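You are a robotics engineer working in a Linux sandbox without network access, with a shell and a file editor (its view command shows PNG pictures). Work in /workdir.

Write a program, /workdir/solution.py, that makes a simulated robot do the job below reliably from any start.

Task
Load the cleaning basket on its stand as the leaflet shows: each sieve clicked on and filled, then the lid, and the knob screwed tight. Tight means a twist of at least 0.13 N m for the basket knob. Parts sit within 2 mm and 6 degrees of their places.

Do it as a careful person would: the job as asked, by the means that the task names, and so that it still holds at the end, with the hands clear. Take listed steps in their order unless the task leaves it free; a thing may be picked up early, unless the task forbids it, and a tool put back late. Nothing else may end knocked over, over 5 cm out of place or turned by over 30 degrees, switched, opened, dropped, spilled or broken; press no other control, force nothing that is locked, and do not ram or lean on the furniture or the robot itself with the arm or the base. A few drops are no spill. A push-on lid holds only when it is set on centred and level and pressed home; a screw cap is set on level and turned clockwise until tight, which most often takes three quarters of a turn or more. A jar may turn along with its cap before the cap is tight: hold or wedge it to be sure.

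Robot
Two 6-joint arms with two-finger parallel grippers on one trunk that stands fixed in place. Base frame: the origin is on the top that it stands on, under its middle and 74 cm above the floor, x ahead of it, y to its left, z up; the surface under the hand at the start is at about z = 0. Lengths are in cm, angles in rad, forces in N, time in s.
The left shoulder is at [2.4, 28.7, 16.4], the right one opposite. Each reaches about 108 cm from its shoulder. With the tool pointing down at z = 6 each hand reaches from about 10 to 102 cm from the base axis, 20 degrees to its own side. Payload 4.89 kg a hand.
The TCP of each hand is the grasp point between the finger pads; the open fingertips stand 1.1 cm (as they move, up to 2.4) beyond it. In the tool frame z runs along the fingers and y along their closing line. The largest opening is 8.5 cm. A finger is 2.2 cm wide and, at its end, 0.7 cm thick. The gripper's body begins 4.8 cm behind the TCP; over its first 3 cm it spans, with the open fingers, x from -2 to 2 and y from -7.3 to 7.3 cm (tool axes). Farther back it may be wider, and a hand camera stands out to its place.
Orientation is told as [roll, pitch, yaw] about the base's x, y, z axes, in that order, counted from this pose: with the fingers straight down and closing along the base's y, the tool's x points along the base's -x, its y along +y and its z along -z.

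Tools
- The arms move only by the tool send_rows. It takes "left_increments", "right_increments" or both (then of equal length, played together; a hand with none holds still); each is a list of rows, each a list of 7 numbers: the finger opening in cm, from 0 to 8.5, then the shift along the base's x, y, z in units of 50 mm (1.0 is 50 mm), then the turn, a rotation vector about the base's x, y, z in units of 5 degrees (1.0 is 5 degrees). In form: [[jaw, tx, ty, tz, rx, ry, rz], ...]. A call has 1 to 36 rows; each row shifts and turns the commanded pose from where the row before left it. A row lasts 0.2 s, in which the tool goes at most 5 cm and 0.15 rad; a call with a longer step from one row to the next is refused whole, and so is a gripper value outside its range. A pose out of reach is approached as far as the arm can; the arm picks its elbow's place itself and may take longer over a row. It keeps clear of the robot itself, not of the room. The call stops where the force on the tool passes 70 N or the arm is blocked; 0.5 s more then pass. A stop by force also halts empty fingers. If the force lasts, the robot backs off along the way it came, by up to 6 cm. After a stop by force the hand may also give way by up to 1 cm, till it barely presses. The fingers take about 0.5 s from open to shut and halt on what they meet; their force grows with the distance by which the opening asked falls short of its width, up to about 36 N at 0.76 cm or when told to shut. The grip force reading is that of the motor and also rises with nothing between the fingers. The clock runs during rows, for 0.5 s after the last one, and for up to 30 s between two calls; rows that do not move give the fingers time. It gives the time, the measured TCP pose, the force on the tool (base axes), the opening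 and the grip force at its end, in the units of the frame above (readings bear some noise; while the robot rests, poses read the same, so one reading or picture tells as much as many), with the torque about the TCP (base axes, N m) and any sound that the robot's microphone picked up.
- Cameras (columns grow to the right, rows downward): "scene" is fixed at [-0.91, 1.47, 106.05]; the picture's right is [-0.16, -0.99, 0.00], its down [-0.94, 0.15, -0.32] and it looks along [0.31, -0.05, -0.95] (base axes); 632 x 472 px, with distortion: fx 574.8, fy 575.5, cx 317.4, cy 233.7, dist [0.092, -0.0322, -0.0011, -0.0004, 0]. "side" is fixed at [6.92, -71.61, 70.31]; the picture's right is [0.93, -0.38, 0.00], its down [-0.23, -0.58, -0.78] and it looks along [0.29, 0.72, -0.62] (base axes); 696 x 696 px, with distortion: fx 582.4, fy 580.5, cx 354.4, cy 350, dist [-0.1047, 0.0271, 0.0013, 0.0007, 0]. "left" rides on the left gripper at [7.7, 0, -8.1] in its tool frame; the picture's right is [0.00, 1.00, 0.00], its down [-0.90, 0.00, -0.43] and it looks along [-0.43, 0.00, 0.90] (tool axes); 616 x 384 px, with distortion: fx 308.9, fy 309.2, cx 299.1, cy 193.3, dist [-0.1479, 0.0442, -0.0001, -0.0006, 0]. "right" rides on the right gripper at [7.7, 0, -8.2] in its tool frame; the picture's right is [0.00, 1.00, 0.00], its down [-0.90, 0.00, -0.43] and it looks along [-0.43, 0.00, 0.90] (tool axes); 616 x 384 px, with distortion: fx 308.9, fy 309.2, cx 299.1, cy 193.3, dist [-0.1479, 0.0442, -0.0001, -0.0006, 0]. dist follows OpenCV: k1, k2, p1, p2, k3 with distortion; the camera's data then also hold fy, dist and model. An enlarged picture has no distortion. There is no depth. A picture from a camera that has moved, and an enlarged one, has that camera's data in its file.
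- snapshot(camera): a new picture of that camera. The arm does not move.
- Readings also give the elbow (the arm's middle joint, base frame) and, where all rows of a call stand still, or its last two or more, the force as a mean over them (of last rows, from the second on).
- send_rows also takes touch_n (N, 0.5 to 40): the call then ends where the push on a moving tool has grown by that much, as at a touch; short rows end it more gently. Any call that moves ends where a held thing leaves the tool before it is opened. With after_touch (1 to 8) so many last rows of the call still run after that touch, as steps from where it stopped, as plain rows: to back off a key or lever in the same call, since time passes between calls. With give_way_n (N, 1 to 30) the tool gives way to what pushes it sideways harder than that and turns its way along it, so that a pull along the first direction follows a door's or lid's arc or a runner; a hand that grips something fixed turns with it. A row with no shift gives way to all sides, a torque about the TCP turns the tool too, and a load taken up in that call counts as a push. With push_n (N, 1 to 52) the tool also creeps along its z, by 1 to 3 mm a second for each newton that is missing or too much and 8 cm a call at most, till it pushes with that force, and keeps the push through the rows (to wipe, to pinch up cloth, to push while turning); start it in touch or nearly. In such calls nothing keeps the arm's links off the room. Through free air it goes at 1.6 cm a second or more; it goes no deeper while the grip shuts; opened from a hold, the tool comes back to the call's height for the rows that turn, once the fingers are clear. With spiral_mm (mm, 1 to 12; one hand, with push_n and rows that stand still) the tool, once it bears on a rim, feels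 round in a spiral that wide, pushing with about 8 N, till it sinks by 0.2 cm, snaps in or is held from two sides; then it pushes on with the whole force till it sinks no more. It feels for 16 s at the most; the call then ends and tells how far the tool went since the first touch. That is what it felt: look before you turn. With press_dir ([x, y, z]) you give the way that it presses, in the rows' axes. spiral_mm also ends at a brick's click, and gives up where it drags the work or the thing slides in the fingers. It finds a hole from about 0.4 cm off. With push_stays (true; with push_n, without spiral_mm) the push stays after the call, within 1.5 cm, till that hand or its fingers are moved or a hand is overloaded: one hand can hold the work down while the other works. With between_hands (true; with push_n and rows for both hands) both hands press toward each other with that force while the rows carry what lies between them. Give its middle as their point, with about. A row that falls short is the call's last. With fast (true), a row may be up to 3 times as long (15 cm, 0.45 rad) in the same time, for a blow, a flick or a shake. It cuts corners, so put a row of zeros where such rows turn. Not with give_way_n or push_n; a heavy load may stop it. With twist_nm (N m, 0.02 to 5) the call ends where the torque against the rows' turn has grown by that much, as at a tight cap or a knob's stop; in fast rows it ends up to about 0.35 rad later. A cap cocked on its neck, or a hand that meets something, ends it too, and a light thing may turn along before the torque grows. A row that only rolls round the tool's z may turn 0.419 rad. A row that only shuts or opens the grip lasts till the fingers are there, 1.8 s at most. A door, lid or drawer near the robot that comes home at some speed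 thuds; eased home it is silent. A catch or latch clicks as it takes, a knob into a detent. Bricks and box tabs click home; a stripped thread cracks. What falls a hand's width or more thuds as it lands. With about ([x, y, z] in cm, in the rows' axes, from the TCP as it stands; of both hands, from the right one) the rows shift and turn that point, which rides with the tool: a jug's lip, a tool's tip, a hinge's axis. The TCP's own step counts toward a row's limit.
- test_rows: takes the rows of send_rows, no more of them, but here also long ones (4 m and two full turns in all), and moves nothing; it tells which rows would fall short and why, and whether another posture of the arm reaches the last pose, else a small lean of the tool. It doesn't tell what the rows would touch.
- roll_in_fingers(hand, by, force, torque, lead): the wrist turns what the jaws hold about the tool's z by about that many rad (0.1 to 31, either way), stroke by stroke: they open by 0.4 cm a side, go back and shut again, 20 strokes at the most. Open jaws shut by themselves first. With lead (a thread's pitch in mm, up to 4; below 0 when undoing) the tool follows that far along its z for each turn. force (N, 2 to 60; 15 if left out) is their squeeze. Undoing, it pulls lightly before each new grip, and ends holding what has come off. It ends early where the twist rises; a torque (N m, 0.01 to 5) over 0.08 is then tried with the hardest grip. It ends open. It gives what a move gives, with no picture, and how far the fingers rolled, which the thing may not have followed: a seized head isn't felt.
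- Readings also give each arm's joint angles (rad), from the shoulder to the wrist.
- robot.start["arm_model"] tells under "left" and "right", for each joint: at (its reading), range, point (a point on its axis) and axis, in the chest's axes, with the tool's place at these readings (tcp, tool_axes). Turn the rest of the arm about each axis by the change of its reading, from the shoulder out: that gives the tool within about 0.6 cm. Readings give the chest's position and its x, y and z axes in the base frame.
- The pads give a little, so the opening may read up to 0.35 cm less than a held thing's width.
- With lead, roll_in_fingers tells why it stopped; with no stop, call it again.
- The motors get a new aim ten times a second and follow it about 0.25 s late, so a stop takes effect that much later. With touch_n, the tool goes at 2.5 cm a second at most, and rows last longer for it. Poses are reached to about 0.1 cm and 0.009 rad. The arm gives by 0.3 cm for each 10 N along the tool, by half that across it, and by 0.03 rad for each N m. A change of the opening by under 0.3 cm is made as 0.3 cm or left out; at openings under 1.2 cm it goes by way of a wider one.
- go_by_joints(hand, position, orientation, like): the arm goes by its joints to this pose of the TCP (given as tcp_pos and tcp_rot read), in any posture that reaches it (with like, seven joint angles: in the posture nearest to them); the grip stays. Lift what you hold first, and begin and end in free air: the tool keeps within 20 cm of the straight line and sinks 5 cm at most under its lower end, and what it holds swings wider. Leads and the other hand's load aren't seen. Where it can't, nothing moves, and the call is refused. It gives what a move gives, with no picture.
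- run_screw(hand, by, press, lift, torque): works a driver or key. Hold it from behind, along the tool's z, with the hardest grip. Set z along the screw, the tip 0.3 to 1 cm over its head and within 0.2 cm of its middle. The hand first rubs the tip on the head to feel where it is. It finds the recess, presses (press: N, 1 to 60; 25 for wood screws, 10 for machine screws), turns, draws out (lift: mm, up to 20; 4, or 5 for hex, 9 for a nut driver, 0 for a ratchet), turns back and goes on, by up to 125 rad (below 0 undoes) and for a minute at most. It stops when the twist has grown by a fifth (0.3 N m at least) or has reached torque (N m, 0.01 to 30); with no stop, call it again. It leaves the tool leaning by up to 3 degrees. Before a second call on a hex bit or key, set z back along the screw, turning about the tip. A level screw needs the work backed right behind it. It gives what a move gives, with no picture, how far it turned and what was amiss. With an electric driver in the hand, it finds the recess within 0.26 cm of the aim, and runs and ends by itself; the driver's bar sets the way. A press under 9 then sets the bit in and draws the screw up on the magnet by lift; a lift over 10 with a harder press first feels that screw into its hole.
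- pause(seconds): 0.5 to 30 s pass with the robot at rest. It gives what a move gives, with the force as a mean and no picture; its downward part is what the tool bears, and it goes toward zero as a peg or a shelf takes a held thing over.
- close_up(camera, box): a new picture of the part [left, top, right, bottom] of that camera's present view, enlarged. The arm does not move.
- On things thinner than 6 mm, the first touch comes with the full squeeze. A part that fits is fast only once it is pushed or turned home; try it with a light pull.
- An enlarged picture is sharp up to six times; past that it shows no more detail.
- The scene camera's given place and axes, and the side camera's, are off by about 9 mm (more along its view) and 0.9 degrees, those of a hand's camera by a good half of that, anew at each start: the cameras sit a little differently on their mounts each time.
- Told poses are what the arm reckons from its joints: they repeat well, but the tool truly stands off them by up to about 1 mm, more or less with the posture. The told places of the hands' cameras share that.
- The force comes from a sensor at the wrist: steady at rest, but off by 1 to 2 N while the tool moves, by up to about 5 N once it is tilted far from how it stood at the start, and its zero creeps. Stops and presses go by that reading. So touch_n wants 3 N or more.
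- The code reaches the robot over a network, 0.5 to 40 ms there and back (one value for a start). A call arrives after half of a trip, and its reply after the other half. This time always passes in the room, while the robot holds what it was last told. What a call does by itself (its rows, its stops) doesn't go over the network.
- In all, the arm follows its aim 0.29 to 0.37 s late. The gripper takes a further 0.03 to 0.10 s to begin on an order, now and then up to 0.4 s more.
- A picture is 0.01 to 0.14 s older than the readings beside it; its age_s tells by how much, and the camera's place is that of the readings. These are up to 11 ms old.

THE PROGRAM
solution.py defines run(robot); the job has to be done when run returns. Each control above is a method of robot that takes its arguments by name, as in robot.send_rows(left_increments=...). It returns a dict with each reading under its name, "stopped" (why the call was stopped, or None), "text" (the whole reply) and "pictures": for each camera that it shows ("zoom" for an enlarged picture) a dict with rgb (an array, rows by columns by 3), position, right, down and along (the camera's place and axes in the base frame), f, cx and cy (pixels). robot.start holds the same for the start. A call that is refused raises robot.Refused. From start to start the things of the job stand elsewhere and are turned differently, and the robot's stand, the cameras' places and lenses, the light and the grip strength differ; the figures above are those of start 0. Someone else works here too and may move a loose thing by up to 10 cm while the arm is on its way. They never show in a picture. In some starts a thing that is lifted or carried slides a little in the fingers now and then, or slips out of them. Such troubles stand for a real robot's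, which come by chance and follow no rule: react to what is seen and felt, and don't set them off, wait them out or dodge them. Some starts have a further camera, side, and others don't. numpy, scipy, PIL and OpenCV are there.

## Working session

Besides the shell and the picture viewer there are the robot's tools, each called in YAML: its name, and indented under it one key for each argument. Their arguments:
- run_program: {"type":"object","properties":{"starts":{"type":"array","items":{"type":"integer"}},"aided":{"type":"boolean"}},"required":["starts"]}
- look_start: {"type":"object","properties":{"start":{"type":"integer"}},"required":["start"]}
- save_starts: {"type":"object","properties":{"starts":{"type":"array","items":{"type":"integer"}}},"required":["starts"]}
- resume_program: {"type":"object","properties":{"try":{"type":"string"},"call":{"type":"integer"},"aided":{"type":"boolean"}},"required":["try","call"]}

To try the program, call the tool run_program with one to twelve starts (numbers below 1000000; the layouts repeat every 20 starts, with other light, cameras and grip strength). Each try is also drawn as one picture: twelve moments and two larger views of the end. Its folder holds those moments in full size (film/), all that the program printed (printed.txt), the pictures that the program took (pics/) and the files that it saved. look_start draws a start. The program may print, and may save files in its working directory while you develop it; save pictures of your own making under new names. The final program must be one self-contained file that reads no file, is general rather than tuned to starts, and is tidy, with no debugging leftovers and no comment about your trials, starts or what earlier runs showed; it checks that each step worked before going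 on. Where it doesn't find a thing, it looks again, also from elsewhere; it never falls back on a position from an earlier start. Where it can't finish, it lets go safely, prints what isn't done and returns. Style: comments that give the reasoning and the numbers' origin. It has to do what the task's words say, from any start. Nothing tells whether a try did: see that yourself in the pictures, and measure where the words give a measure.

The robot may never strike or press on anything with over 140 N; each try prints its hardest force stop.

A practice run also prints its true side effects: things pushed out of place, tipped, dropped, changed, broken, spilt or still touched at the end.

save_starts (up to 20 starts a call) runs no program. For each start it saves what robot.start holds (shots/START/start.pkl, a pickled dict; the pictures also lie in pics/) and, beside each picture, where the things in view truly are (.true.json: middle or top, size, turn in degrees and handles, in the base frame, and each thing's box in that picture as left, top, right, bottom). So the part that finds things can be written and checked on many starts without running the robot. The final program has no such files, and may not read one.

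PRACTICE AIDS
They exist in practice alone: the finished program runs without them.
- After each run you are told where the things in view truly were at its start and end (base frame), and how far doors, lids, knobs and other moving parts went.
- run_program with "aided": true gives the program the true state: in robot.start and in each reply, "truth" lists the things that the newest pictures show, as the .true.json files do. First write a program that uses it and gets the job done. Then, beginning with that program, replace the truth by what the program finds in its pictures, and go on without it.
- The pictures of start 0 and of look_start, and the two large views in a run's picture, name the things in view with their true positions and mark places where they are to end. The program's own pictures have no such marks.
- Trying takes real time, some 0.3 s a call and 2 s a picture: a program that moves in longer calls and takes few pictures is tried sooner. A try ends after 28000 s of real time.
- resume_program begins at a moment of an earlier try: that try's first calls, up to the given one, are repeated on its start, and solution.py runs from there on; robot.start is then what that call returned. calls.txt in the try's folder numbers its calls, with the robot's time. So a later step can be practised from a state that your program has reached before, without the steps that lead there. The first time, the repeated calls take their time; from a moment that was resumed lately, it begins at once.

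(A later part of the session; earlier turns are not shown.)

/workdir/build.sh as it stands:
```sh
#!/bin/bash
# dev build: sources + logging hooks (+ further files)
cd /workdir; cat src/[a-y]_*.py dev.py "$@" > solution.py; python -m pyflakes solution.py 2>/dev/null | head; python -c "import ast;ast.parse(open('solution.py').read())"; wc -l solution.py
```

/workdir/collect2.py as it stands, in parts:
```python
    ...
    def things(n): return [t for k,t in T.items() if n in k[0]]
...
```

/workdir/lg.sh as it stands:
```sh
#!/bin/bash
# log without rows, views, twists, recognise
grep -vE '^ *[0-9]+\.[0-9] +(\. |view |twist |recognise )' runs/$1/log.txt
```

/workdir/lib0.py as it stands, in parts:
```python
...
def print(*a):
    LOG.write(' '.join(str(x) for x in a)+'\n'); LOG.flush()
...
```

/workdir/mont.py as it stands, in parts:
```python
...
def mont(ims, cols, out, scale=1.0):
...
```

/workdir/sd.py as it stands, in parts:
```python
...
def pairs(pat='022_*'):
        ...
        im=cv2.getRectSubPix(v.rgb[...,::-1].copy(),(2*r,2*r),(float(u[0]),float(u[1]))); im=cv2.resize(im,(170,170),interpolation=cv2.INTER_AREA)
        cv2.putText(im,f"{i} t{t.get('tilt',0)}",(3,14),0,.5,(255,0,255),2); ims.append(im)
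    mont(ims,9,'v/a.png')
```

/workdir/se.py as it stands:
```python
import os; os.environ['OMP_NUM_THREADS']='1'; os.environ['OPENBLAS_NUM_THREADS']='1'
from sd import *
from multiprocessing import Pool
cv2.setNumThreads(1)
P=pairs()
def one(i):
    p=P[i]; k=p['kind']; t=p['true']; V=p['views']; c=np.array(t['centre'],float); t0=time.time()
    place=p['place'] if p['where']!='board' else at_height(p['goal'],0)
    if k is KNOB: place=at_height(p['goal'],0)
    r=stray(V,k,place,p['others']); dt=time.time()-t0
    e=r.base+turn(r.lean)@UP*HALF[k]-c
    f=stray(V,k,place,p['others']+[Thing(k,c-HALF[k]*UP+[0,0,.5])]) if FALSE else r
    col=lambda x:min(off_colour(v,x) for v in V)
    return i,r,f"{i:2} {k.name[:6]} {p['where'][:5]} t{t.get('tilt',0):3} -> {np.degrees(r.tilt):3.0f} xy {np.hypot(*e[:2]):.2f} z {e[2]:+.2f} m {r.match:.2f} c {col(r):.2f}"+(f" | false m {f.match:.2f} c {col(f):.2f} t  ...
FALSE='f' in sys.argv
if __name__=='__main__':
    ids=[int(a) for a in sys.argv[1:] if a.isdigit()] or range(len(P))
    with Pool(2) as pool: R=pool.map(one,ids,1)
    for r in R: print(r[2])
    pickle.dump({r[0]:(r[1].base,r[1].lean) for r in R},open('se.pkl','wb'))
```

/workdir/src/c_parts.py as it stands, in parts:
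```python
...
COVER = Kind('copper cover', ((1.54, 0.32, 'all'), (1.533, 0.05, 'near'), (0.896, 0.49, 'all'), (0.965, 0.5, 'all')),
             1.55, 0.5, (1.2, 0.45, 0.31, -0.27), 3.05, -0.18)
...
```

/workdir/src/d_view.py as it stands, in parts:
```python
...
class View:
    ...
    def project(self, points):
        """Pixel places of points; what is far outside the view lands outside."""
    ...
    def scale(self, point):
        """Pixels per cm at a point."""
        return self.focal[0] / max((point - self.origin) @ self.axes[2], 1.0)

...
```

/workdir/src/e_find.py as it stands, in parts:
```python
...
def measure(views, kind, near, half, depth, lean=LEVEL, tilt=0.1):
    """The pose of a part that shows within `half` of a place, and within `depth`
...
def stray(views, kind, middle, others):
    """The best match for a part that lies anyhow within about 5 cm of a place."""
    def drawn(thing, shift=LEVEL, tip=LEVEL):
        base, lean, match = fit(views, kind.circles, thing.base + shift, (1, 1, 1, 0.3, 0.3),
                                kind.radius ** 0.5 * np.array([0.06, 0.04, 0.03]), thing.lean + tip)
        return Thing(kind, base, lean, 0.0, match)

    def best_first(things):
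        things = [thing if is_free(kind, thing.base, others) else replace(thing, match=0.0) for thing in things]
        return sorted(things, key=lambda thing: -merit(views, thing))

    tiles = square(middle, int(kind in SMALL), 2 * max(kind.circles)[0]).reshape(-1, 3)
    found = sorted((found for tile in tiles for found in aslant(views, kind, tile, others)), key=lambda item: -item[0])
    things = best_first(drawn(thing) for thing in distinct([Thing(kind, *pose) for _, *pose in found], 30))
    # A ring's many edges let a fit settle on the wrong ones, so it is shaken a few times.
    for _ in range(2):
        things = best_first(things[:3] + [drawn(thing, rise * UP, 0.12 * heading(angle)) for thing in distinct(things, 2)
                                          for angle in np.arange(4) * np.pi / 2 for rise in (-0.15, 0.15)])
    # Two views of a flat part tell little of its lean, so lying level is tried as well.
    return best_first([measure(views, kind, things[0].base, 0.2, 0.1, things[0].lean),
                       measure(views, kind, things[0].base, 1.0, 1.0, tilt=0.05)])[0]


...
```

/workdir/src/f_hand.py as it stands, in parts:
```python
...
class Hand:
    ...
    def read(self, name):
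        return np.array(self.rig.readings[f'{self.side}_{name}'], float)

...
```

```bash
cd /workdir && cat > se3.py <<'E'
from sd import *
P=pairs(); ims=[]
for i,p in enumerate(P):
    if p['kind'] is not COVER: continue
    t=p['true']; 
    if t.get('tilt',0)>3 and t.get('tilt',0)<150: continue
    print(i,{k:v for k,v in t.items() if k not in('box',)})
    c=np.array(t['centre'],float)
    for v in p['views']:
        u=v.project(c); r=int(2.4*v.scale(c)); im=cv2.resize(cv2.getRectSubPix(v.rgb[...,::-1].copy(),(2*r,2*r),(float(u[0]),float(u[1]))),(230,230)); cv2.putText(im,f"{i} t{t.get('tilt',0)}",(3,14),0,.5,(255,0,255),2); ims.append(im)
mont(ims,6,'v/a.png')
E
python se3.py | cut -c1-250
```

```text
1 {'name': 'copper case cover', 'centre': [25.2, -24.8, 1.0], 'size': [3.1, 3.1, 0.5], 'yaw': 20.0, 'tilt': 180, 'foot_top_z': [0.8, 1.3]}
15 {'name': 'copper case cover', 'centre': [40.4, 13.2, 0.5], 'size': [3.1, 3.1, 0.5], 'yaw': -174.0, 'tilt': 0, 'foot_top_z': [0.3, 0.8]}
17 {'name': 'copper case cover', 'centre': [39.4, -18.3, 1.0], 'size': [3.1, 3.1, 0.5], 'yaw': -56.0, 'tilt': 0, 'foot_top_z': [0.8, 1.3]}
24 {'name': 'copper case cover', 'centre': [42.2, 19.4, 0.5], 'size': [3.1, 3.1, 0.5], 'yaw': -104.0, 'tilt': 0, 'foot_top_z': [0.3, 0.8]}
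30 {'name': 'copper case cover', 'centre': [39.4, 15.3, 0.8], 'size': [3.1, 3.1, 0.5], 'yaw': -50.0, 'tilt': 165, 'foot_top_z': [0.0, 1.6]}
31 {'name': 'copper case cover', 'centre': [36.0, -20.3, 1.0], 'size': [3.1, 3.1, 0.5], 'yaw': -63.0, 'tilt': 0, 'foot_top_z': [0.8, 1.3]}
38 {'name': 'copper case cover', 'centre': [44.6, 8.6, 0.5], 'size': [3.1, 3.1, 0.5], 'yaw': -103.0, 'tilt': 0, 'foot_top_z': [0.3, 0.8]}
39 {'name': 'copper case cover', 'centre': [27.4, -34.6, 1.0], 'size': [3.1, 3.1, 0.5], 'yaw': -126.0, 'tilt': 180, 'foot_top_z': [0.8, 1.3]}
```

View /workdir/v/a.png

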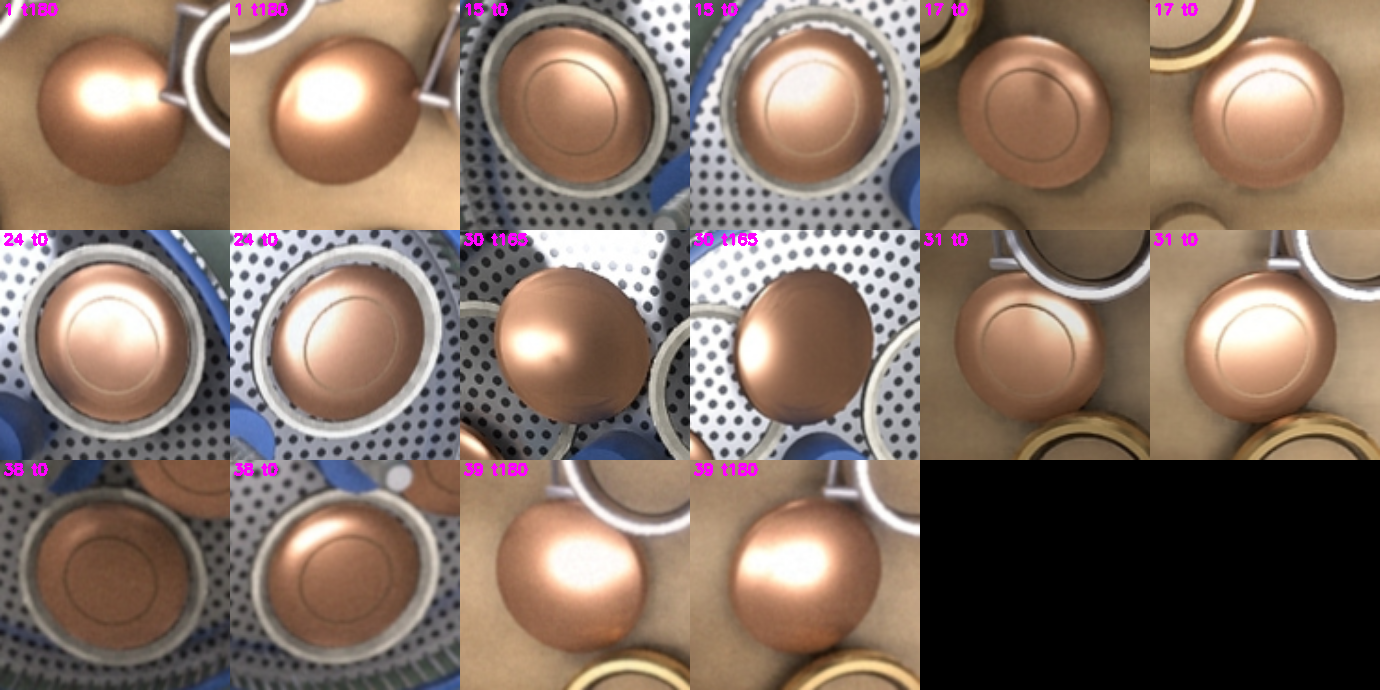

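```bash
cd /workdir && python - <<'E'
def sub(p,a,b):
    s=open(p).read(); assert s.count(a)==1,(p,a,s.count(a)); open(p,'w').write(s.replace(a,b))
sub('src/e_find.py',"measure(views, kind, things[0].base, 1.0, 1.0, tilt=0.05)","measure(views, kind, things[0].base, 1.1, 1.0, tilt=0.05)")
E
python se.py 15 24 31 38 17 28; ./build.sh
```

```text
15 copper blue  t  0 ->   0 xy 0.19 z +0.17 m 0.60 c 0.03 14s
24 copper blue  t  0 ->  10 xy 0.04 z +0.17 m 0.56 c 0.07 16s
31 copper board t  0 ->   0 xy 0.14 z -0.01 m 0.59 c 0.02 14s
38 copper blue  t  0 ->  11 xy 0.15 z -0.20 m 0.57 c 0.04 14s
17 copper board t  0 ->   0 xy 0.06 z +0.08 m 0.67 c 0.02 14s
28 basket gauze t  0 ->   0 xy 0.01 z -0.05 m 0.79 c 0.62 15s
1503 solution.py
```

run_program:
  starts: [21,25,28,30,32,33,35,36,38,39]

```text
start 21: the program ran to its end; ended at 862 s after 557 calls; force stops 0; side effects: none; picture: runs/025_start21/film.png
truly, at the start (base frame, cm): empty steel case middle [26.1, -15.7, 2.0], turned -128.0 degrees; empty steel case middle [24.2, -21.6, 2.0], turned -103.0 degrees; empty steel case middle [22.3, -27.5, 2.0], turned -78.0 degrees; gold bezel middle [31.4, -17.5, 1.8], turned -128.0 degrees; gold bezel middle [29.5, -23.4, 1.8], turned -103.0 degrees; gold bezel middle [27.6, -29.3, 1.8], turned -78.0 degrees; copper case cover middle [36.8, -19.2, 1.8], turned -128.0 degrees; copper case cover middle [34.9, -25.1, 1.8], turned -103.0 degrees; copper case cover middle [33.0, -31.0, 1.8], turned -78.0 degrees; gauze lid middle [43.5, 1.9, 0.6], turned -88.0 degrees; red rimmed sieve middle [16.2, 0.9, 1.6], turned 82.0 degrees; yellow rimmed sieve middle [35.0, 34.5, 1.6], turned 92.0 degrees; blue rimmed sieve middle [40.1, 18.0, 2.2], turned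 95.0 degrees; basket knob middle [45.4, -30.4, 0.9], turned -159.0 degrees; winding key middle [38.9, -41.2, 2.3], turned -90.0 degrees; pallet anchor middle [32.5, -40.7, 2.7], turned -90.0 degrees
truly, at the end (base frame, cm): empty steel case middle [33.5, 0.0, 2.9], turned -90.0 degrees; empty steel case middle [29.0, 2.7, 2.9], turned -150.0 degrees; empty steel case middle [29.0, -2.7, 2.9], turned -30.0 degrees; gold bezel middle [33.6, 0.0, 5.0], turned -128.0 degrees; gold bezel middle [29.0, 2.7, 5.0], turned -162.0 degrees; gold bezel middle [29.0, -2.8, 5.0], turned -17.0 degrees; copper case cover middle [33.6, 0.1, 7.4], turned -126.0 degrees; copper case cover middle [28.9, 2.6, 7.4], turned -162.0 degrees; copper case cover middle [29.0, -2.7, 7.4], turned -17.0 degrees; gauze lid middle [30.5, 0.0, 9.7], turned -66.0 degrees; red rimmed sieve middle [30.5, 0.0, 3.8], turned 150.0 degrees; yellow rimmed sieve middle [30.5, 0.0, 6.1], turned 151.0 degrees; blue rimmed sieve middle [30.5, 0.0, 9.0], turned 152.0 degrees; basket knob middle [30.5, 0.0, 11.0], turned -173.0 degrees; pallet anchor middle [32.5, -40.7, 2.7], turned -90.0 degrees; winding key middle [38.9, -41.2, 2.3], turned -90.0 degrees
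The basket is loaded and its knob is tight.

start 25: the program ran to its end; ended at 1068 s after 686 calls; force stops 0; side effects: none; picture: runs/025_start25/film.png
truly, at the start (base frame, cm): empty steel case middle [26.9, -12.2, 2.0], turned -123.0 degrees; empty steel case middle [25.6, -18.2, 2.0], turned -98.0 degrees; empty steel case middle [24.2, -24.3, 2.0], turned -73.0 degrees; gold bezel middle [32.4, -13.4, 1.8], turned -123.0 degrees; gold bezel middle [31.0, -19.5, 1.8], turned -98.0 degrees; gold bezel middle [29.6, -25.5, 1.8], turned -73.0 degrees; copper case cover middle [37.9, -14.7, 1.8], turned -123.0 degrees; copper case cover middle [36.5, -20.7, 1.8], turned -98.0 degrees; copper case cover middle [35.1, -26.8, 1.8], turned -73.0 degrees; gauze lid middle [42.8, 0.9, 0.6], turned -94.0 degrees; red rimmed sieve middle [27.7, 17.7, 1.6], turned -94.0 degrees; yellow rimmed sieve middle [36.0, 37.8, 1.6], turned 36.0 degrees; blue rimmed sieve middle [44.0, 16.9, 2.2], turned -84.0 degrees; basket knob middle [24.7, 3.1, 0.9], turned -67.0 degrees; winding key middle [38.9, -41.2, 2.3], turned -90.0 degrees; pallet anchor middle [32.5, -40.7, 2.7], turned -90.0 degrees
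truly, at the end (base frame, cm): empty steel case middle [33.6, 0.1, 2.9], turned -88.0 degrees; empty steel case middle [28.9, 2.7, 2.9], turned -149.0 degrees; empty steel case middle [28.9, -2.8, 2.9], turned -30.0 degrees; gold bezel middle [33.6, 0.0, 5.0], turned -122.0 degrees; gold bezel middle [28.9, 2.7, 5.0], turned -157.0 degrees; gold bezel middle [28.9, -2.8, 5.0], turned -19.0 degrees; copper case cover middle [33.5, 0.0, 7.4], turned -123.0 degrees; copper case cover middle [28.9, 2.6, 7.4], turned -159.0 degrees; copper case cover middle [28.9, -2.7, 7.4], turned -14.0 degrees; gauze lid middle [30.5, 0.0, 9.7], turned -62.0 degrees; red rimmed sieve middle [30.5, 0.0, 3.8], turned -89.0 degrees; yellow rimmed sieve middle [30.5, 0.0, 6.1], turned 30.0 degrees; blue rimmed sieve middle [30.5, 0.0, 9.0], turned -90.0 degrees; basket knob middle [30.5, 0.0, 11.0], turned -90.0 degrees; pallet anchor middle [32.5, -40.7, 2.7], turned -90.0 degrees; winding key middle [38.9, -41.2, 2.3], turned -90.0 degrees
clicking on the red sieve: it is not on its seat
clicking on the yellow sieve: the yellow sieve is not where it was
putting in the gold bezels: the gold bezel slipped out
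The basket is loaded and its knob is tight.

start 28: the program ran to its end; ended at 1000 s after 719 calls; force stops 2, the hardest at 70 N; side effects: none; picture: runs/025_start28/film.png
truly, at the start (base frame, cm): empty steel case middle [25.7, -26.6, 2.0], turned -117.0 degrees; empty steel case middle [25.0, -32.8, 2.0], turned -92.0 degrees; empty steel case middle [24.2, -38.9, 2.0], turned -67.0 degrees; gold bezel middle [31.3, -27.3, 1.8], turned -117.0 degrees; gold bezel middle [30.5, -33.5, 1.8], turned -92.0 degrees; gold bezel middle [29.8, -39.6, 1.8], turned -67.0 degrees; copper case cover middle [36.8, -28.0, 1.8], turned -117.0 degrees; copper case cover middle [36.1, -34.1, 1.8], turned -92.0 degrees; copper case cover middle [35.3, -40.3, 1.8], turned -67.0 degrees; gauze lid middle [44.3, -7.7, 0.6], turned -93.0 degrees; red rimmed sieve middle [15.6, -1.9, 1.6], turned -168.0 degrees; yellow rimmed sieve middle [43.1, 24.1, 1.6], turned 176.0 degrees; blue rimmed sieve middle [41.6, 8.0, 2.2], turned -82.0 degrees; basket knob middle [47.2, -29.3, 0.9], turned 168.0 degrees; basket leaflet middle [62.9, -9.0, 13.3], turned -88.0 degrees; winding key middle [38.9, -51.2, 2.3], turned -90.0 degrees
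truly, at the end (base frame, cm): empty steel case middle [33.6, -9.9, 2.9], turned -90.0 degrees; empty steel case middle [28.9, -7.3, 2.9], turned -149.0 degrees; empty steel case middle [29.1, -12.7, 2.9], turned -30.0 degrees; gold bezel middle [33.6, -10.0, 5.0], turned -117.0 degrees; gold bezel middle [28.9, -7.3, 5.0], turned -151.0 degrees; gold bezel middle [29.0, -12.7, 5.0], turned -7.0 degrees; copper case cover middle [33.6, -10.0, 7.4], turned -116.0 degrees; copper case cover middle [28.8, -7.4, 7.4], turned -151.0 degrees; copper case cover middle [29.1, -12.8, 7.4], turned -5.0 degrees; gauze lid middle [30.6, -10.0, 9.7], turned -71.0 degrees; red rimmed sieve middle [30.5, -10.0, 3.8], turned 151.0 degrees; yellow rimmed sieve middle [30.5, -10.0, 6.1], turned 151.0 degrees; blue rimmed sieve middle [30.5, -10.0, 9.0], turned -88.0 degrees; basket knob middle [30.5, -10.0, 11.0], turned 150.0 degrees; case parts board middle [30.5, -33.5, 0.9], turned -97.0 degrees; pallet anchor middle [32.5, -50.8, 2.7], turned -90.0 degrees
putting in the steel cases: the fingers closed to 4.3 cm on the steel case
The basket is loaded and its knob is tight.

start 30: the program ran to its end; ended at 1077 s after 779 calls; force stops 0; side effects: none; picture: runs/025_start30/film.png
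truly, at the start (base frame, cm): empty steel case middle [16.6, -19.4, 2.0], turned -94.0 degrees; empty steel case middle [18.3, -25.3, 2.0], turned -69.0 degrees; empty steel case middle [20.0, -31.3, 2.0], turned -44.0 degrees; gold bezel middle [22.0, -17.9, 1.8], turned -94.0 degrees; gold bezel middle [23.7, -23.8, 1.8], turned -69.0 degrees; gold bezel middle [25.3, -29.8, 1.8], turned -44.0 degrees; copper case cover middle [27.3, -16.3, 1.8], turned -94.0 degrees; copper case cover middle [29.0, -22.3, 1.8], turned -69.0 degrees; copper case cover middle [30.7, -28.3, 1.8], turned -44.0 degrees; gauze lid middle [38.9, 1.1, 0.6], turned -111.0 degrees; red rimmed sieve middle [14.4, 10.3, 1.6], turned 77.0 degrees; yellow rimmed sieve middle [19.4, 28.5, 1.6], turned 137.0 degrees; blue rimmed sieve middle [40.5, 25.9, 2.2], turned 80.0 degrees; basket knob middle [19.0, -7.5, 0.9], turned -109.0 degrees; basket leaflet middle [58.6, 0.0, 13.3], turned -89.0 degrees; winding key middle [33.9, -41.2, 2.3], turned -90.0 degrees
truly, at the end (base frame, cm): empty steel case middle [28.6, 0.0, 2.9], turned -89.0 degrees; empty steel case middle [23.9, 2.6, 2.9], turned -149.0 degrees; empty steel case middle [24.0, -2.8, 2.9], turned -30.0 degrees; gold bezel middle [28.6, 0.0, 5.0], turned -95.0 degrees; gold bezel middle [24.0, 2.7, 5.0], turned -130.0 degrees; gold bezel middle [23.9, -2.8, 5.0], turned 14.0 degrees; copper case cover middle [28.5, 0.1, 7.4], turned -94.0 degrees; copper case cover middle [24.0, 2.6, 7.4], turned -131.0 degrees; copper case cover middle [23.9, -2.7, 7.4], turned 18.0 degrees; gauze lid middle [25.5, 0.0, 9.7], turned -88.0 degrees; red rimmed sieve middle [25.5, 0.0, 3.8], turned 31.0 degrees; yellow rimmed sieve middle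 [25.5, 0.0, 6.1], turned 150.0 degrees; blue rimmed sieve middle [25.5, 0.0, 9.0], turned 31.0 degrees; basket knob middle [25.5, 0.0, 11.0], turned -125.0 degrees; winding key middle [33.9, -41.2, 2.3], turned -90.0 degrees; pallet anchor middle [27.5, -40.8, 2.7], turned -90.0 degrees
putting in the steel cases: the steel case is not between the fingers
The basket is loaded and its knob is tight.

start 32: the program ran to its end; ended at 1113 s after 723 calls; force stops 0; side effects: none; picture: runs/025_start32/film.png
truly, at the start (base frame, cm): empty steel case middle [10.4, -11.1, 2.0], turned -75.0 degrees; empty steel case middle [14.0, -16.2, 2.0], turned -50.0 degrees; empty steel case middle [17.6, -21.3, 2.0], turned -25.0 degrees; gold bezel middle [15.0, -7.9, 1.8], turned -75.0 degrees; gold bezel middle [18.5, -13.0, 1.8], turned -50.0 degrees; gold bezel middle [22.1, -18.0, 1.8], turned -25.0 degrees; copper case cover middle [19.5, -4.7, 1.8], turned -75.0 degrees; copper case cover middle [23.1, -9.7, 1.8], turned -50.0 degrees; copper case cover middle [26.7, -14.8, 1.8], turned -25.0 degrees; gauze lid middle [43.3, 1.9, 0.6], turned -87.0 degrees; red rimmed sieve middle [25.3, 11.5, 1.6], turned -177.0 degrees; yellow rimmed sieve middle [34.2, 33.3, 1.6], turned -147.0 degrees; blue rimmed sieve middle [44.6, 15.8, 2.2], turned -90.0 degrees; basket knob middle [44.0, -25.7, 0.9], turned 102.0 degrees; basket leaflet middle [62.8, 1.0, 13.3], turned -92.0 degrees; winding key middle [38.9, -41.2, 2.3], turned -90.0 degrees
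truly, at the end (base frame, cm): empty steel case middle [33.5, 0.1, 2.9], turned -89.0 degrees; empty steel case middle [28.8, 2.7, 2.9], turned -149.0 degrees; empty steel case middle [29.0, -2.8, 2.9], turned -29.0 degrees; gold bezel middle [33.6, 0.0, 5.0], turned -84.0 degrees; gold bezel middle [28.9, 2.7, 5.0], turned -109.0 degrees; gold bezel middle [28.9, -2.8, 5.0], turned 36.0 degrees; copper case cover middle [33.5, 0.1, 7.4], turned -76.0 degrees; copper case cover middle [28.9, 2.6, 7.4], turned -119.0 degrees; copper case cover middle [29.0, -2.7, 7.4], turned 37.0 degrees; gauze lid middle [30.5, 0.1, 9.7], turned -66.0 degrees; red rimmed sieve middle [30.5, 0.0, 3.8], turned 151.0 degrees; yellow rimmed sieve middle [30.5, 0.0, 6.1], turned 151.0 degrees; blue rimmed sieve middle [30.5, 0.0, 9.0], turned -88.0 degrees; basket knob middle [30.5, 0.0, 11.0], turned 87.0 degrees; pallet anchor middle [32.5, -40.7, 2.7], turned -90.0 degrees; winding key middle [38.9, -41.2, 2.3], turned -90.0 degrees
clicking on the yellow sieve: the left hand did not arrive (stopped in row 6 (left hand): the held thing left the tool; the commanded pose is now the measured one)
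The basket is loaded and its knob is tight.

start 33: the program ran to its end; ended at 936 s after 730 calls; force stops 0; side effects: none; picture: runs/025_start33/film.png
truly, at the start (base frame, cm): empty steel case middle [25.8, -19.9, 2.0], turned -110.0 degrees; empty steel case middle [25.7, -26.1, 2.0], turned -85.0 degrees; empty steel case middle [25.7, -32.3, 2.0], turned -60.0 degrees; gold bezel middle [31.4, -19.9, 1.8], turned -110.0 degrees; gold bezel middle [31.3, -26.1, 1.8], turned -85.0 degrees; gold bezel middle [31.3, -32.3, 1.8], turned -60.0 degrees; copper case cover middle [37.0, -19.9, 1.8], turned -110.0 degrees; copper case cover middle [36.9, -26.1, 1.8], turned -85.0 degrees; copper case cover middle [36.9, -32.3, 1.8], turned -60.0 degrees; gauze lid middle [16.4, 6.6, 0.6], turned -148.0 degrees; red rimmed sieve middle [34.8, 27.9, 1.6], turned 93.0 degrees; yellow rimmed sieve middle [11.7, 25.7, 1.6], turned -109.0 degrees; blue rimmed sieve middle [37.0, 11.0, 2.2], turned -90.0 degrees; basket knob middle [7.0, -20.8, 0.9], turned 119.0 degrees; basket leaflet middle [55.8, -8.0, 13.3], turned -94.0 degrees; case parts board middle [31.3, -26.1, 0.9], turned -90.0 degrees
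truly, at the end (base frame, cm): empty steel case middle [28.5, -4.9, 2.9], turned -89.0 degrees; empty steel case middle [23.9, -2.3, 2.9], turned -149.0 degrees; empty steel case middle [24.0, -7.8, 2.9], turned -30.0 degrees; gold bezel middle [28.6, -5.0, 5.0], turned -110.0 degrees; gold bezel middle [23.9, -2.3, 5.0], turned -144.0 degrees; gold bezel middle [24.0, -7.8, 5.0], turned 1.0 degrees; copper case cover middle [28.6, -4.9, 7.4], turned -107.0 degrees; copper case cover middle [23.9, -2.4, 7.4], turned -141.0 degrees; copper case cover middle [24.1, -7.7, 7.4], turned 2.0 degrees; gauze lid middle [25.5, -5.1, 9.7], turned -138.0 degrees; red rimmed sieve middle [25.5, -5.0, 3.8], turned 151.0 degrees; yellow rimmed sieve middle [25.5, -5.0, 6.1], turned -89.0 degrees; blue rimmed sieve middle [25.5, -5.0, 9.0], turned -89.0 degrees; basket knob middle [25.5, -5.0, 11.0], turned 100.0 degrees; winding key middle [33.9, -46.2, 2.3], turned -90.0 degrees; case parts board middle [31.3, -26.1, 0.9], turned -90.0 degrees
The basket is loaded and its knob is tight.

start 35: the program ran to its end; ended at 1156 s after 859 calls; force stops 1, the hardest at 70 N; side effects: none; picture: runs/025_start35/film.png
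truly, at the start (base frame, cm): empty steel case middle [15.8, -24.1, 2.0], turned -92.0 degrees; empty steel case middle [17.7, -30.0, 2.0], turned -67.0 degrees; empty steel case middle [19.7, -35.8, 2.0], turned -42.0 degrees; gold bezel middle [21.1, -22.3, 1.8], turned -92.0 degrees; gold bezel middle [23.0, -28.2, 1.8], turned -67.0 degrees; gold bezel middle [25.0, -34.1, 1.8], turned -42.0 degrees; copper case cover middle [26.4, -20.5, 1.8], turned -92.0 degrees; copper case cover middle [28.3, -26.4, 1.8], turned -67.0 degrees; copper case cover middle [30.3, -32.3, 1.8], turned -42.0 degrees; gauze lid middle [43.6, -8.9, 0.6], turned 59.0 degrees; red rimmed sieve middle [16.2, -2.6, 1.6], turned 174.0 degrees; yellow rimmed sieve middle [26.9, 24.2, 1.6], turned -174.0 degrees; blue rimmed sieve middle [40.3, 9.1, 2.2], turned -105.0 degrees; basket knob middle [26.7, -1.4, 0.9], turned -66.0 degrees; basket leaflet middle [63.3, -8.2, 13.3], turned -91.0 degrees; pillar plate middle [29.0, -80.0, 5.3], turned -90.0 degrees
truly, at the end (base frame, cm): empty steel case middle [33.6, -10.1, 2.9], turned -89.0 degrees; empty steel case middle [28.9, -7.2, 2.9], turned -149.0 degrees; empty steel case middle [28.9, -12.7, 2.9], turned -31.0 degrees; gold bezel middle [33.5, -10.0, 5.0], turned 142.0 degrees; gold bezel middle [28.9, -7.4, 5.0], turned -126.0 degrees; gold bezel middle [29.0, -12.7, 5.0], turned 18.0 degrees; copper case cover middle [33.5, -10.1, 7.4], turned -94.0 degrees; copper case cover middle [29.0, -7.3, 7.4], turned -129.0 degrees; copper case cover middle [28.9, -12.6, 7.4], turned 17.0 degrees; gauze lid middle [30.6, -10.0, 9.7], turned 79.0 degrees; red rimmed sieve middle [30.5, -10.0, 3.8], turned 150.0 degrees; yellow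 rimmed sieve middle [30.5, -10.0, 6.1], turned 150.0 degrees; blue rimmed sieve middle [30.5, -10.0, 9.0], turned -91.0 degrees; basket knob middle [30.5, -10.0, 11.0], turned -93.0 degrees; pallet anchor middle [32.5, -50.8, 2.7], turned -90.0 degrees; winding key middle [38.9, -51.2, 2.3], turned -90.0 degrees
The basket is loaded and its knob is tight.

start 36: the program ran to its end; ended at 911 s after 664 calls; force stops 0; side effects: none; picture: runs/025_start36/film.png
truly, at the start (base frame, cm): empty steel case middle [23.7, -19.2, 2.0], turned -108.0 degrees; empty steel case middle [23.9, -25.4, 2.0], turned -83.0 degrees; empty steel case middle [24.2, -31.6, 2.0], turned -58.0 degrees; gold bezel middle [29.2, -18.9, 1.8], turned -108.0 degrees; gold bezel middle [29.5, -25.1, 1.8], turned -83.0 degrees; gold bezel middle [29.8, -31.3, 1.8], turned -58.0 degrees; copper case cover middle [34.8, -18.7, 1.8], turned -108.0 degrees; copper case cover middle [35.1, -24.9, 1.8], turned -83.0 degrees; copper case cover middle [35.4, -31.1, 1.8], turned -58.0 degrees; gauze lid middle [37.9, -5.3, 0.6], turned -94.0 degrees; red rimmed sieve middle [19.1, 9.7, 1.6], turned -111.0 degrees; yellow rimmed sieve middle [18.3, 28.4, 1.6], turned -16.0 degrees; blue rimmed sieve middle [39.0, 11.3, 2.2], turned -25.0 degrees; basket knob middle [12.3, -15.3, 0.9], turned 15.0 degrees; basket leaflet middle [57.9, -6.3, 13.3], turned -89.0 degrees; winding key middle [33.9, -46.2, 2.3], turned -90.0 degrees
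truly, at the end (base frame, cm): empty steel case middle [28.6, -5.0, 2.9], turned -90.0 degrees; empty steel case middle [23.9, -2.3, 2.9], turned -149.0 degrees; empty steel case middle [24.0, -7.7, 2.9], turned -29.0 degrees; gold bezel middle [28.5, -5.0, 5.0], turned -108.0 degrees; gold bezel middle [24.0, -2.3, 5.0], turned -142.0 degrees; gold bezel middle [23.9, -7.8, 5.0], turned 3.0 degrees; copper case cover middle [28.6, -5.0, 7.4], turned -103.0 degrees; copper case cover middle [23.9, -2.3, 7.4], turned -141.0 degrees; copper case cover middle [24.0, -7.7, 7.4], turned 3.0 degrees; gauze lid middle [25.5, -4.9, 9.7], turned -62.0 degrees; red rimmed sieve middle [25.5, -5.0, 3.8], turned -89.0 degrees; yellow rimmed sieve middle [25.5, -5.0, 6.1], turned 30.0 degrees; blue rimmed sieve middle [25.5, -5.0, 9.0], turned 31.0 degrees; basket knob middle [25.5, -5.0, 11.0], turned -5.0 degrees; winding key middle [33.9, -46.2, 2.3], turned -90.0 degrees; pallet anchor middle [27.5, -45.7, 2.7], turned -90.0 degrees
The basket is loaded and its knob is tight.

start 38: the program ran to its end; ended at 943 s after 682 calls; force stops 0; side effects: none; picture: runs/025_start38/film.png
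truly, at the start (base frame, cm): empty steel case middle [26.7, -14.2, 2.0], turned -128.0 degrees; empty steel case middle [24.7, -20.1, 2.0], turned -103.0 degrees; empty steel case middle [22.8, -26.0, 2.0], turned -78.0 degrees; gold bezel middle [32.0, -15.9, 1.8], turned -128.0 degrees; gold bezel middle [30.0, -21.8, 1.8], turned -103.0 degrees; gold bezel middle [28.1, -27.7, 1.8], turned -78.0 degrees; copper case cover middle [37.3, -17.7, 1.8], turned -128.0 degrees; copper case cover middle [35.3, -23.6, 1.8], turned -103.0 degrees; copper case cover middle [33.4, -29.5, 1.8], turned -78.0 degrees; gauze lid middle [44.0, -1.7, 0.6], turned -19.0 degrees; red rimmed sieve middle [19.3, 8.8, 1.6], turned 172.0 degrees; yellow rimmed sieve middle [23.2, 40.2, 1.6], turned 70.0 degrees; blue rimmed sieve middle [40.9, 21.4, 2.2], turned -65.0 degrees; basket knob middle [44.4, -13.1, 0.9], turned 147.0 degrees; basket leaflet middle [62.6, 0.0, 13.3], turned -90.0 degrees; winding key middle [38.9, -41.2, 2.3], turned -90.0 degrees
truly, at the end (base frame, cm): empty steel case middle [33.6, 0.0, 2.9], turned -89.0 degrees; empty steel case middle [28.9, 2.6, 2.9], turned -149.0 degrees; empty steel case middle [29.0, -2.7, 2.9], turned -29.0 degrees; gold bezel middle [33.6, 0.0, 5.0], turned -128.0 degrees; gold bezel middle [28.9, 2.7, 5.0], turned -163.0 degrees; gold bezel middle [29.0, -2.7, 5.0], turned -18.0 degrees; copper case cover middle [33.6, 0.0, 7.4], turned -126.0 degrees; copper case cover middle [28.9, 2.6, 7.4], turned -162.0 degrees; copper case cover middle [29.0, -2.8, 7.4], turned -17.0 degrees; gauze lid middle [30.5, 0.0, 9.7], turned -43.0 degrees; red rimmed sieve middle [30.5, 0.0, 3.8], turned 151.0 degrees; yellow rimmed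 sieve middle [30.5, 0.0, 6.1], turned 31.0 degrees; blue rimmed sieve middle [30.5, 0.0, 9.0], turned -89.0 degrees; basket knob middle [30.5, 0.0, 11.0], turned 129.0 degrees; pallet anchor middle [32.5, -40.7, 2.7], turned -90.0 degrees; winding key middle [38.9, -41.2, 2.3], turned -90.0 degrees
clicking on the blue sieve: the blue sieve is not where it was
The basket is loaded and its knob is tight.

start 39: the program ran to its end; ended at 1006 s after 740 calls; force stops 0; side effects: none; picture: runs/025_start39/film.png
truly, at the start (base frame, cm): empty steel case middle [24.7, -14.6, 2.0], turned -139.0 degrees; empty steel case middle [21.7, -20.0, 2.0], turned -114.0 degrees; empty steel case middle [18.7, -25.4, 2.0], turned -89.0 degrees; gold bezel middle [29.6, -17.3, 1.8], turned -139.0 degrees; gold bezel middle [26.6, -22.7, 1.8], turned -114.0 degrees; gold bezel middle [23.5, -28.1, 1.8], turned -89.0 degrees; copper case cover middle [34.5, -20.0, 1.8], turned -139.0 degrees; copper case cover middle [31.5, -25.4, 1.8], turned -114.0 degrees; copper case cover middle [28.4, -30.9, 1.8], turned -89.0 degrees; gauze lid middle [43.2, 0.5, 0.6], turned -94.0 degrees; red rimmed sieve middle [16.4, 15.3, 1.6], turned 180.0 degrees; yellow rimmed sieve middle [25.4, 38.6, 1.6], turned -3.0 degrees; blue rimmed sieve middle [42.7, 17.5, 2.2], turned -173.0 degrees; basket knob middle [45.8, -18.6, 0.9], turned 74.0 degrees; basket leaflet middle [63.5, 1.3, 13.3], turned -90.0 degrees; winding key middle [38.9, -41.2, 2.3], turned -90.0 degrees
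truly, at the end (base frame, cm): empty steel case middle [33.5, 0.0, 2.9], turned -89.0 degrees; empty steel case middle [28.8, 2.7, 2.9], turned -149.0 degrees; empty steel case middle [29.0, -2.8, 2.9], turned -29.0 degrees; gold bezel middle [33.6, 0.0, 5.0], turned -139.0 degrees; gold bezel middle [28.8, 2.7, 5.0], turned -173.0 degrees; gold bezel middle [29.0, -2.8, 5.0], turned -29.0 degrees; copper case cover middle [33.6, 0.1, 7.4], turned -139.0 degrees; copper case cover middle [28.8, 2.6, 7.4], turned -173.0 degrees; copper case cover middle [29.1, -2.8, 7.4], turned -27.0 degrees; gauze lid middle [30.5, 0.0, 9.7], turned -60.0 degrees; red rimmed sieve middle [30.5, 0.0, 3.8], turned 151.0 degrees; yellow rimmed sieve middle [30.5, 0.0, 6.1], turned 31.0 degrees; blue rimmed sieve middle [30.5, 0.0, 9.0], turned 151.0 degrees; basket knob middle [30.5, 0.0, 11.0], turned 59.0 degrees; pallet anchor middle [32.5, -40.8, 2.7], turned -90.0 degrees; winding key middle [38.9, -41.2, 2.3], turned -90.0 degrees
The basket is loaded and its knob is tight.
```

```bash
cd /workdir; for s in 28 35; do echo == $s; grep -nE 'stopped in|force' runs/025_start$s/log.txt | grep -v touch_n | cut -c1-300; done; echo; ./lg.sh 025_start25 | grep -B5 -A4 SETBACK | grep -v survey | cut -c1-170
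```

```text
== 28
176: 215.2    . r 2  [20.68, -19.65, 2.3] [0.002, 0.004, -0.527] F [-0.5, 0.4, -1.0] Tz 0.010 w 3.930 36.200 ['stops so far: 1, the hardest at 70 N', 'stopped in row 1 (right hand): the force on the tool passed its limit at 70 N (the readings are from after the stop); the commanded pose is now the m
221: 281.3    . r 2  [20.8, -19.53, 2.22] [0.0, -0.002, 0.188] F [0.6, 1.6, 0.4] Tz 0.020 w 4.320 0.200 ['stops so far: 2, the hardest at 70 N', 'stopped in row 1 (right hand): the force on the tool passed its limit at 70 N (the readings are from after the stop); the commanded pose is now the measur
== 35
237: 290.8    . r 2  [15.89, -16.35, 2.32] [0.002, -0.003, -0.07] F [0.5, 0.3, -0.5] Tz 0.010 w 3.940 31.800 ['stops so far: 1, the hardest at 70 N', 'stopped in row 2 (right hand): the force on the tool passed its limit at 70 N (the readings are from after the stop); the commanded pose is now the m

 174.0 last [-0.012  0.007  0.036] [-0.001  0.001  0.   ] 0.718 short 0.000
 178.6 in_fingers red sieve [-0.077  0.038  0.015] [-0.008  0.003  0.   ] 0.005 0.703 1.680
 184.5 lowered red sieve [ 0.023 -0.022  0.138] [-0.4 -0.5  0.9]
 189.7 inspect red sieve [ 0.032 -0.032  0.101] [ 0.001 -0.002  0.   ] 0.802 0.053 -0.688
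 205.7 inspect red sieve [0.  0.  0.2] [0. 0. 0.] 0.000 0.990 25.812
 205.7 SETBACK clicking on the red sieve it is not on its seat
 208.9 STEP clicking on the red sieve 1
 211.9 inspect red sieve [0.  0.  0.2] [0. 0. 0.] 0.000 1.012 35.812
 231.5 stray red sieve [28.276  1.787  2.04 ] [-0.236 -0.365  0.   ] 0.562 0.544
--
 436.4 inspect steel case [-0.039 -0.018  0.156] [-0.01 -0.    0.  ] 0.623 0.021 -1.000
 436.4 STEP making room 0
 436.4 STEP clicking on the yellow sieve 0
 443.3 plan left [0.   0.   1.68 0.25] [35.974 37.826  0.065] [-0.001  0.001  0.   ] gap 12.399 1.000
 445.1 seen yellow sieve [36.855 38.565  0.138] [-0.016  0.003  0.   ] 1.318 0.069
 445.1 SETBACK clicking on the yellow sieve the yellow sieve is not where it was
 448.3 STEP clicking on the yellow sieve 1
 452.6 inspect yellow sieve [-0.362 -0.094 -0.196] [0.    0.007 0.   ] 0.132 1.010 -0.875
 456.6 plan left [0.   0.   1.68 0.25] [33.822 44.517  0.058] [-0.002 -0.     0.   ] gap 18.534 1.000
--
 642.1 plan right [0.   0.   3.45 0.25] [ 29.701 -25.455   1.396] [-0.001 -0.008  0.   ] gap 1.452 1.000
 647.6 seen gold bezel [ 29.649 -25.52    1.546] [0.004 0.001 0.   ] 0.000 0.765
 657.7 last [0.006 0.011 0.003] [-0.    -0.004  0.   ] 0.800 short 0.000
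 664.9 in_fingers gold bezel [ 0.054  0.059 -0.202] [ 0.009 -0.001  0.   ] -1.073 0.659 3.400
 668.9 lowered gold bezel [ 0.064 -0.011  1.254] [0.  0.5 0.2]
 668.9 SETBACK putting in the gold bezels the gold bezel slipped out
 671.4 STEP putting in the gold bezels 1
 675.3 inspect gold bezel [ 0.059 -0.065 -0.001] [ 0.002 -0.005  0.   ] 0.703 0.100 False
 682.7 inspect gold bezel [ 0.004 -0.006 -0.004] [-0.003  0.016  0.   ] 0.664 0.012 False
 689.7 inspect gold bezel [-0.019 -0.058 -0.   ] [ 0.001 -0.001  0.   ] 0.751 0.052 False
```

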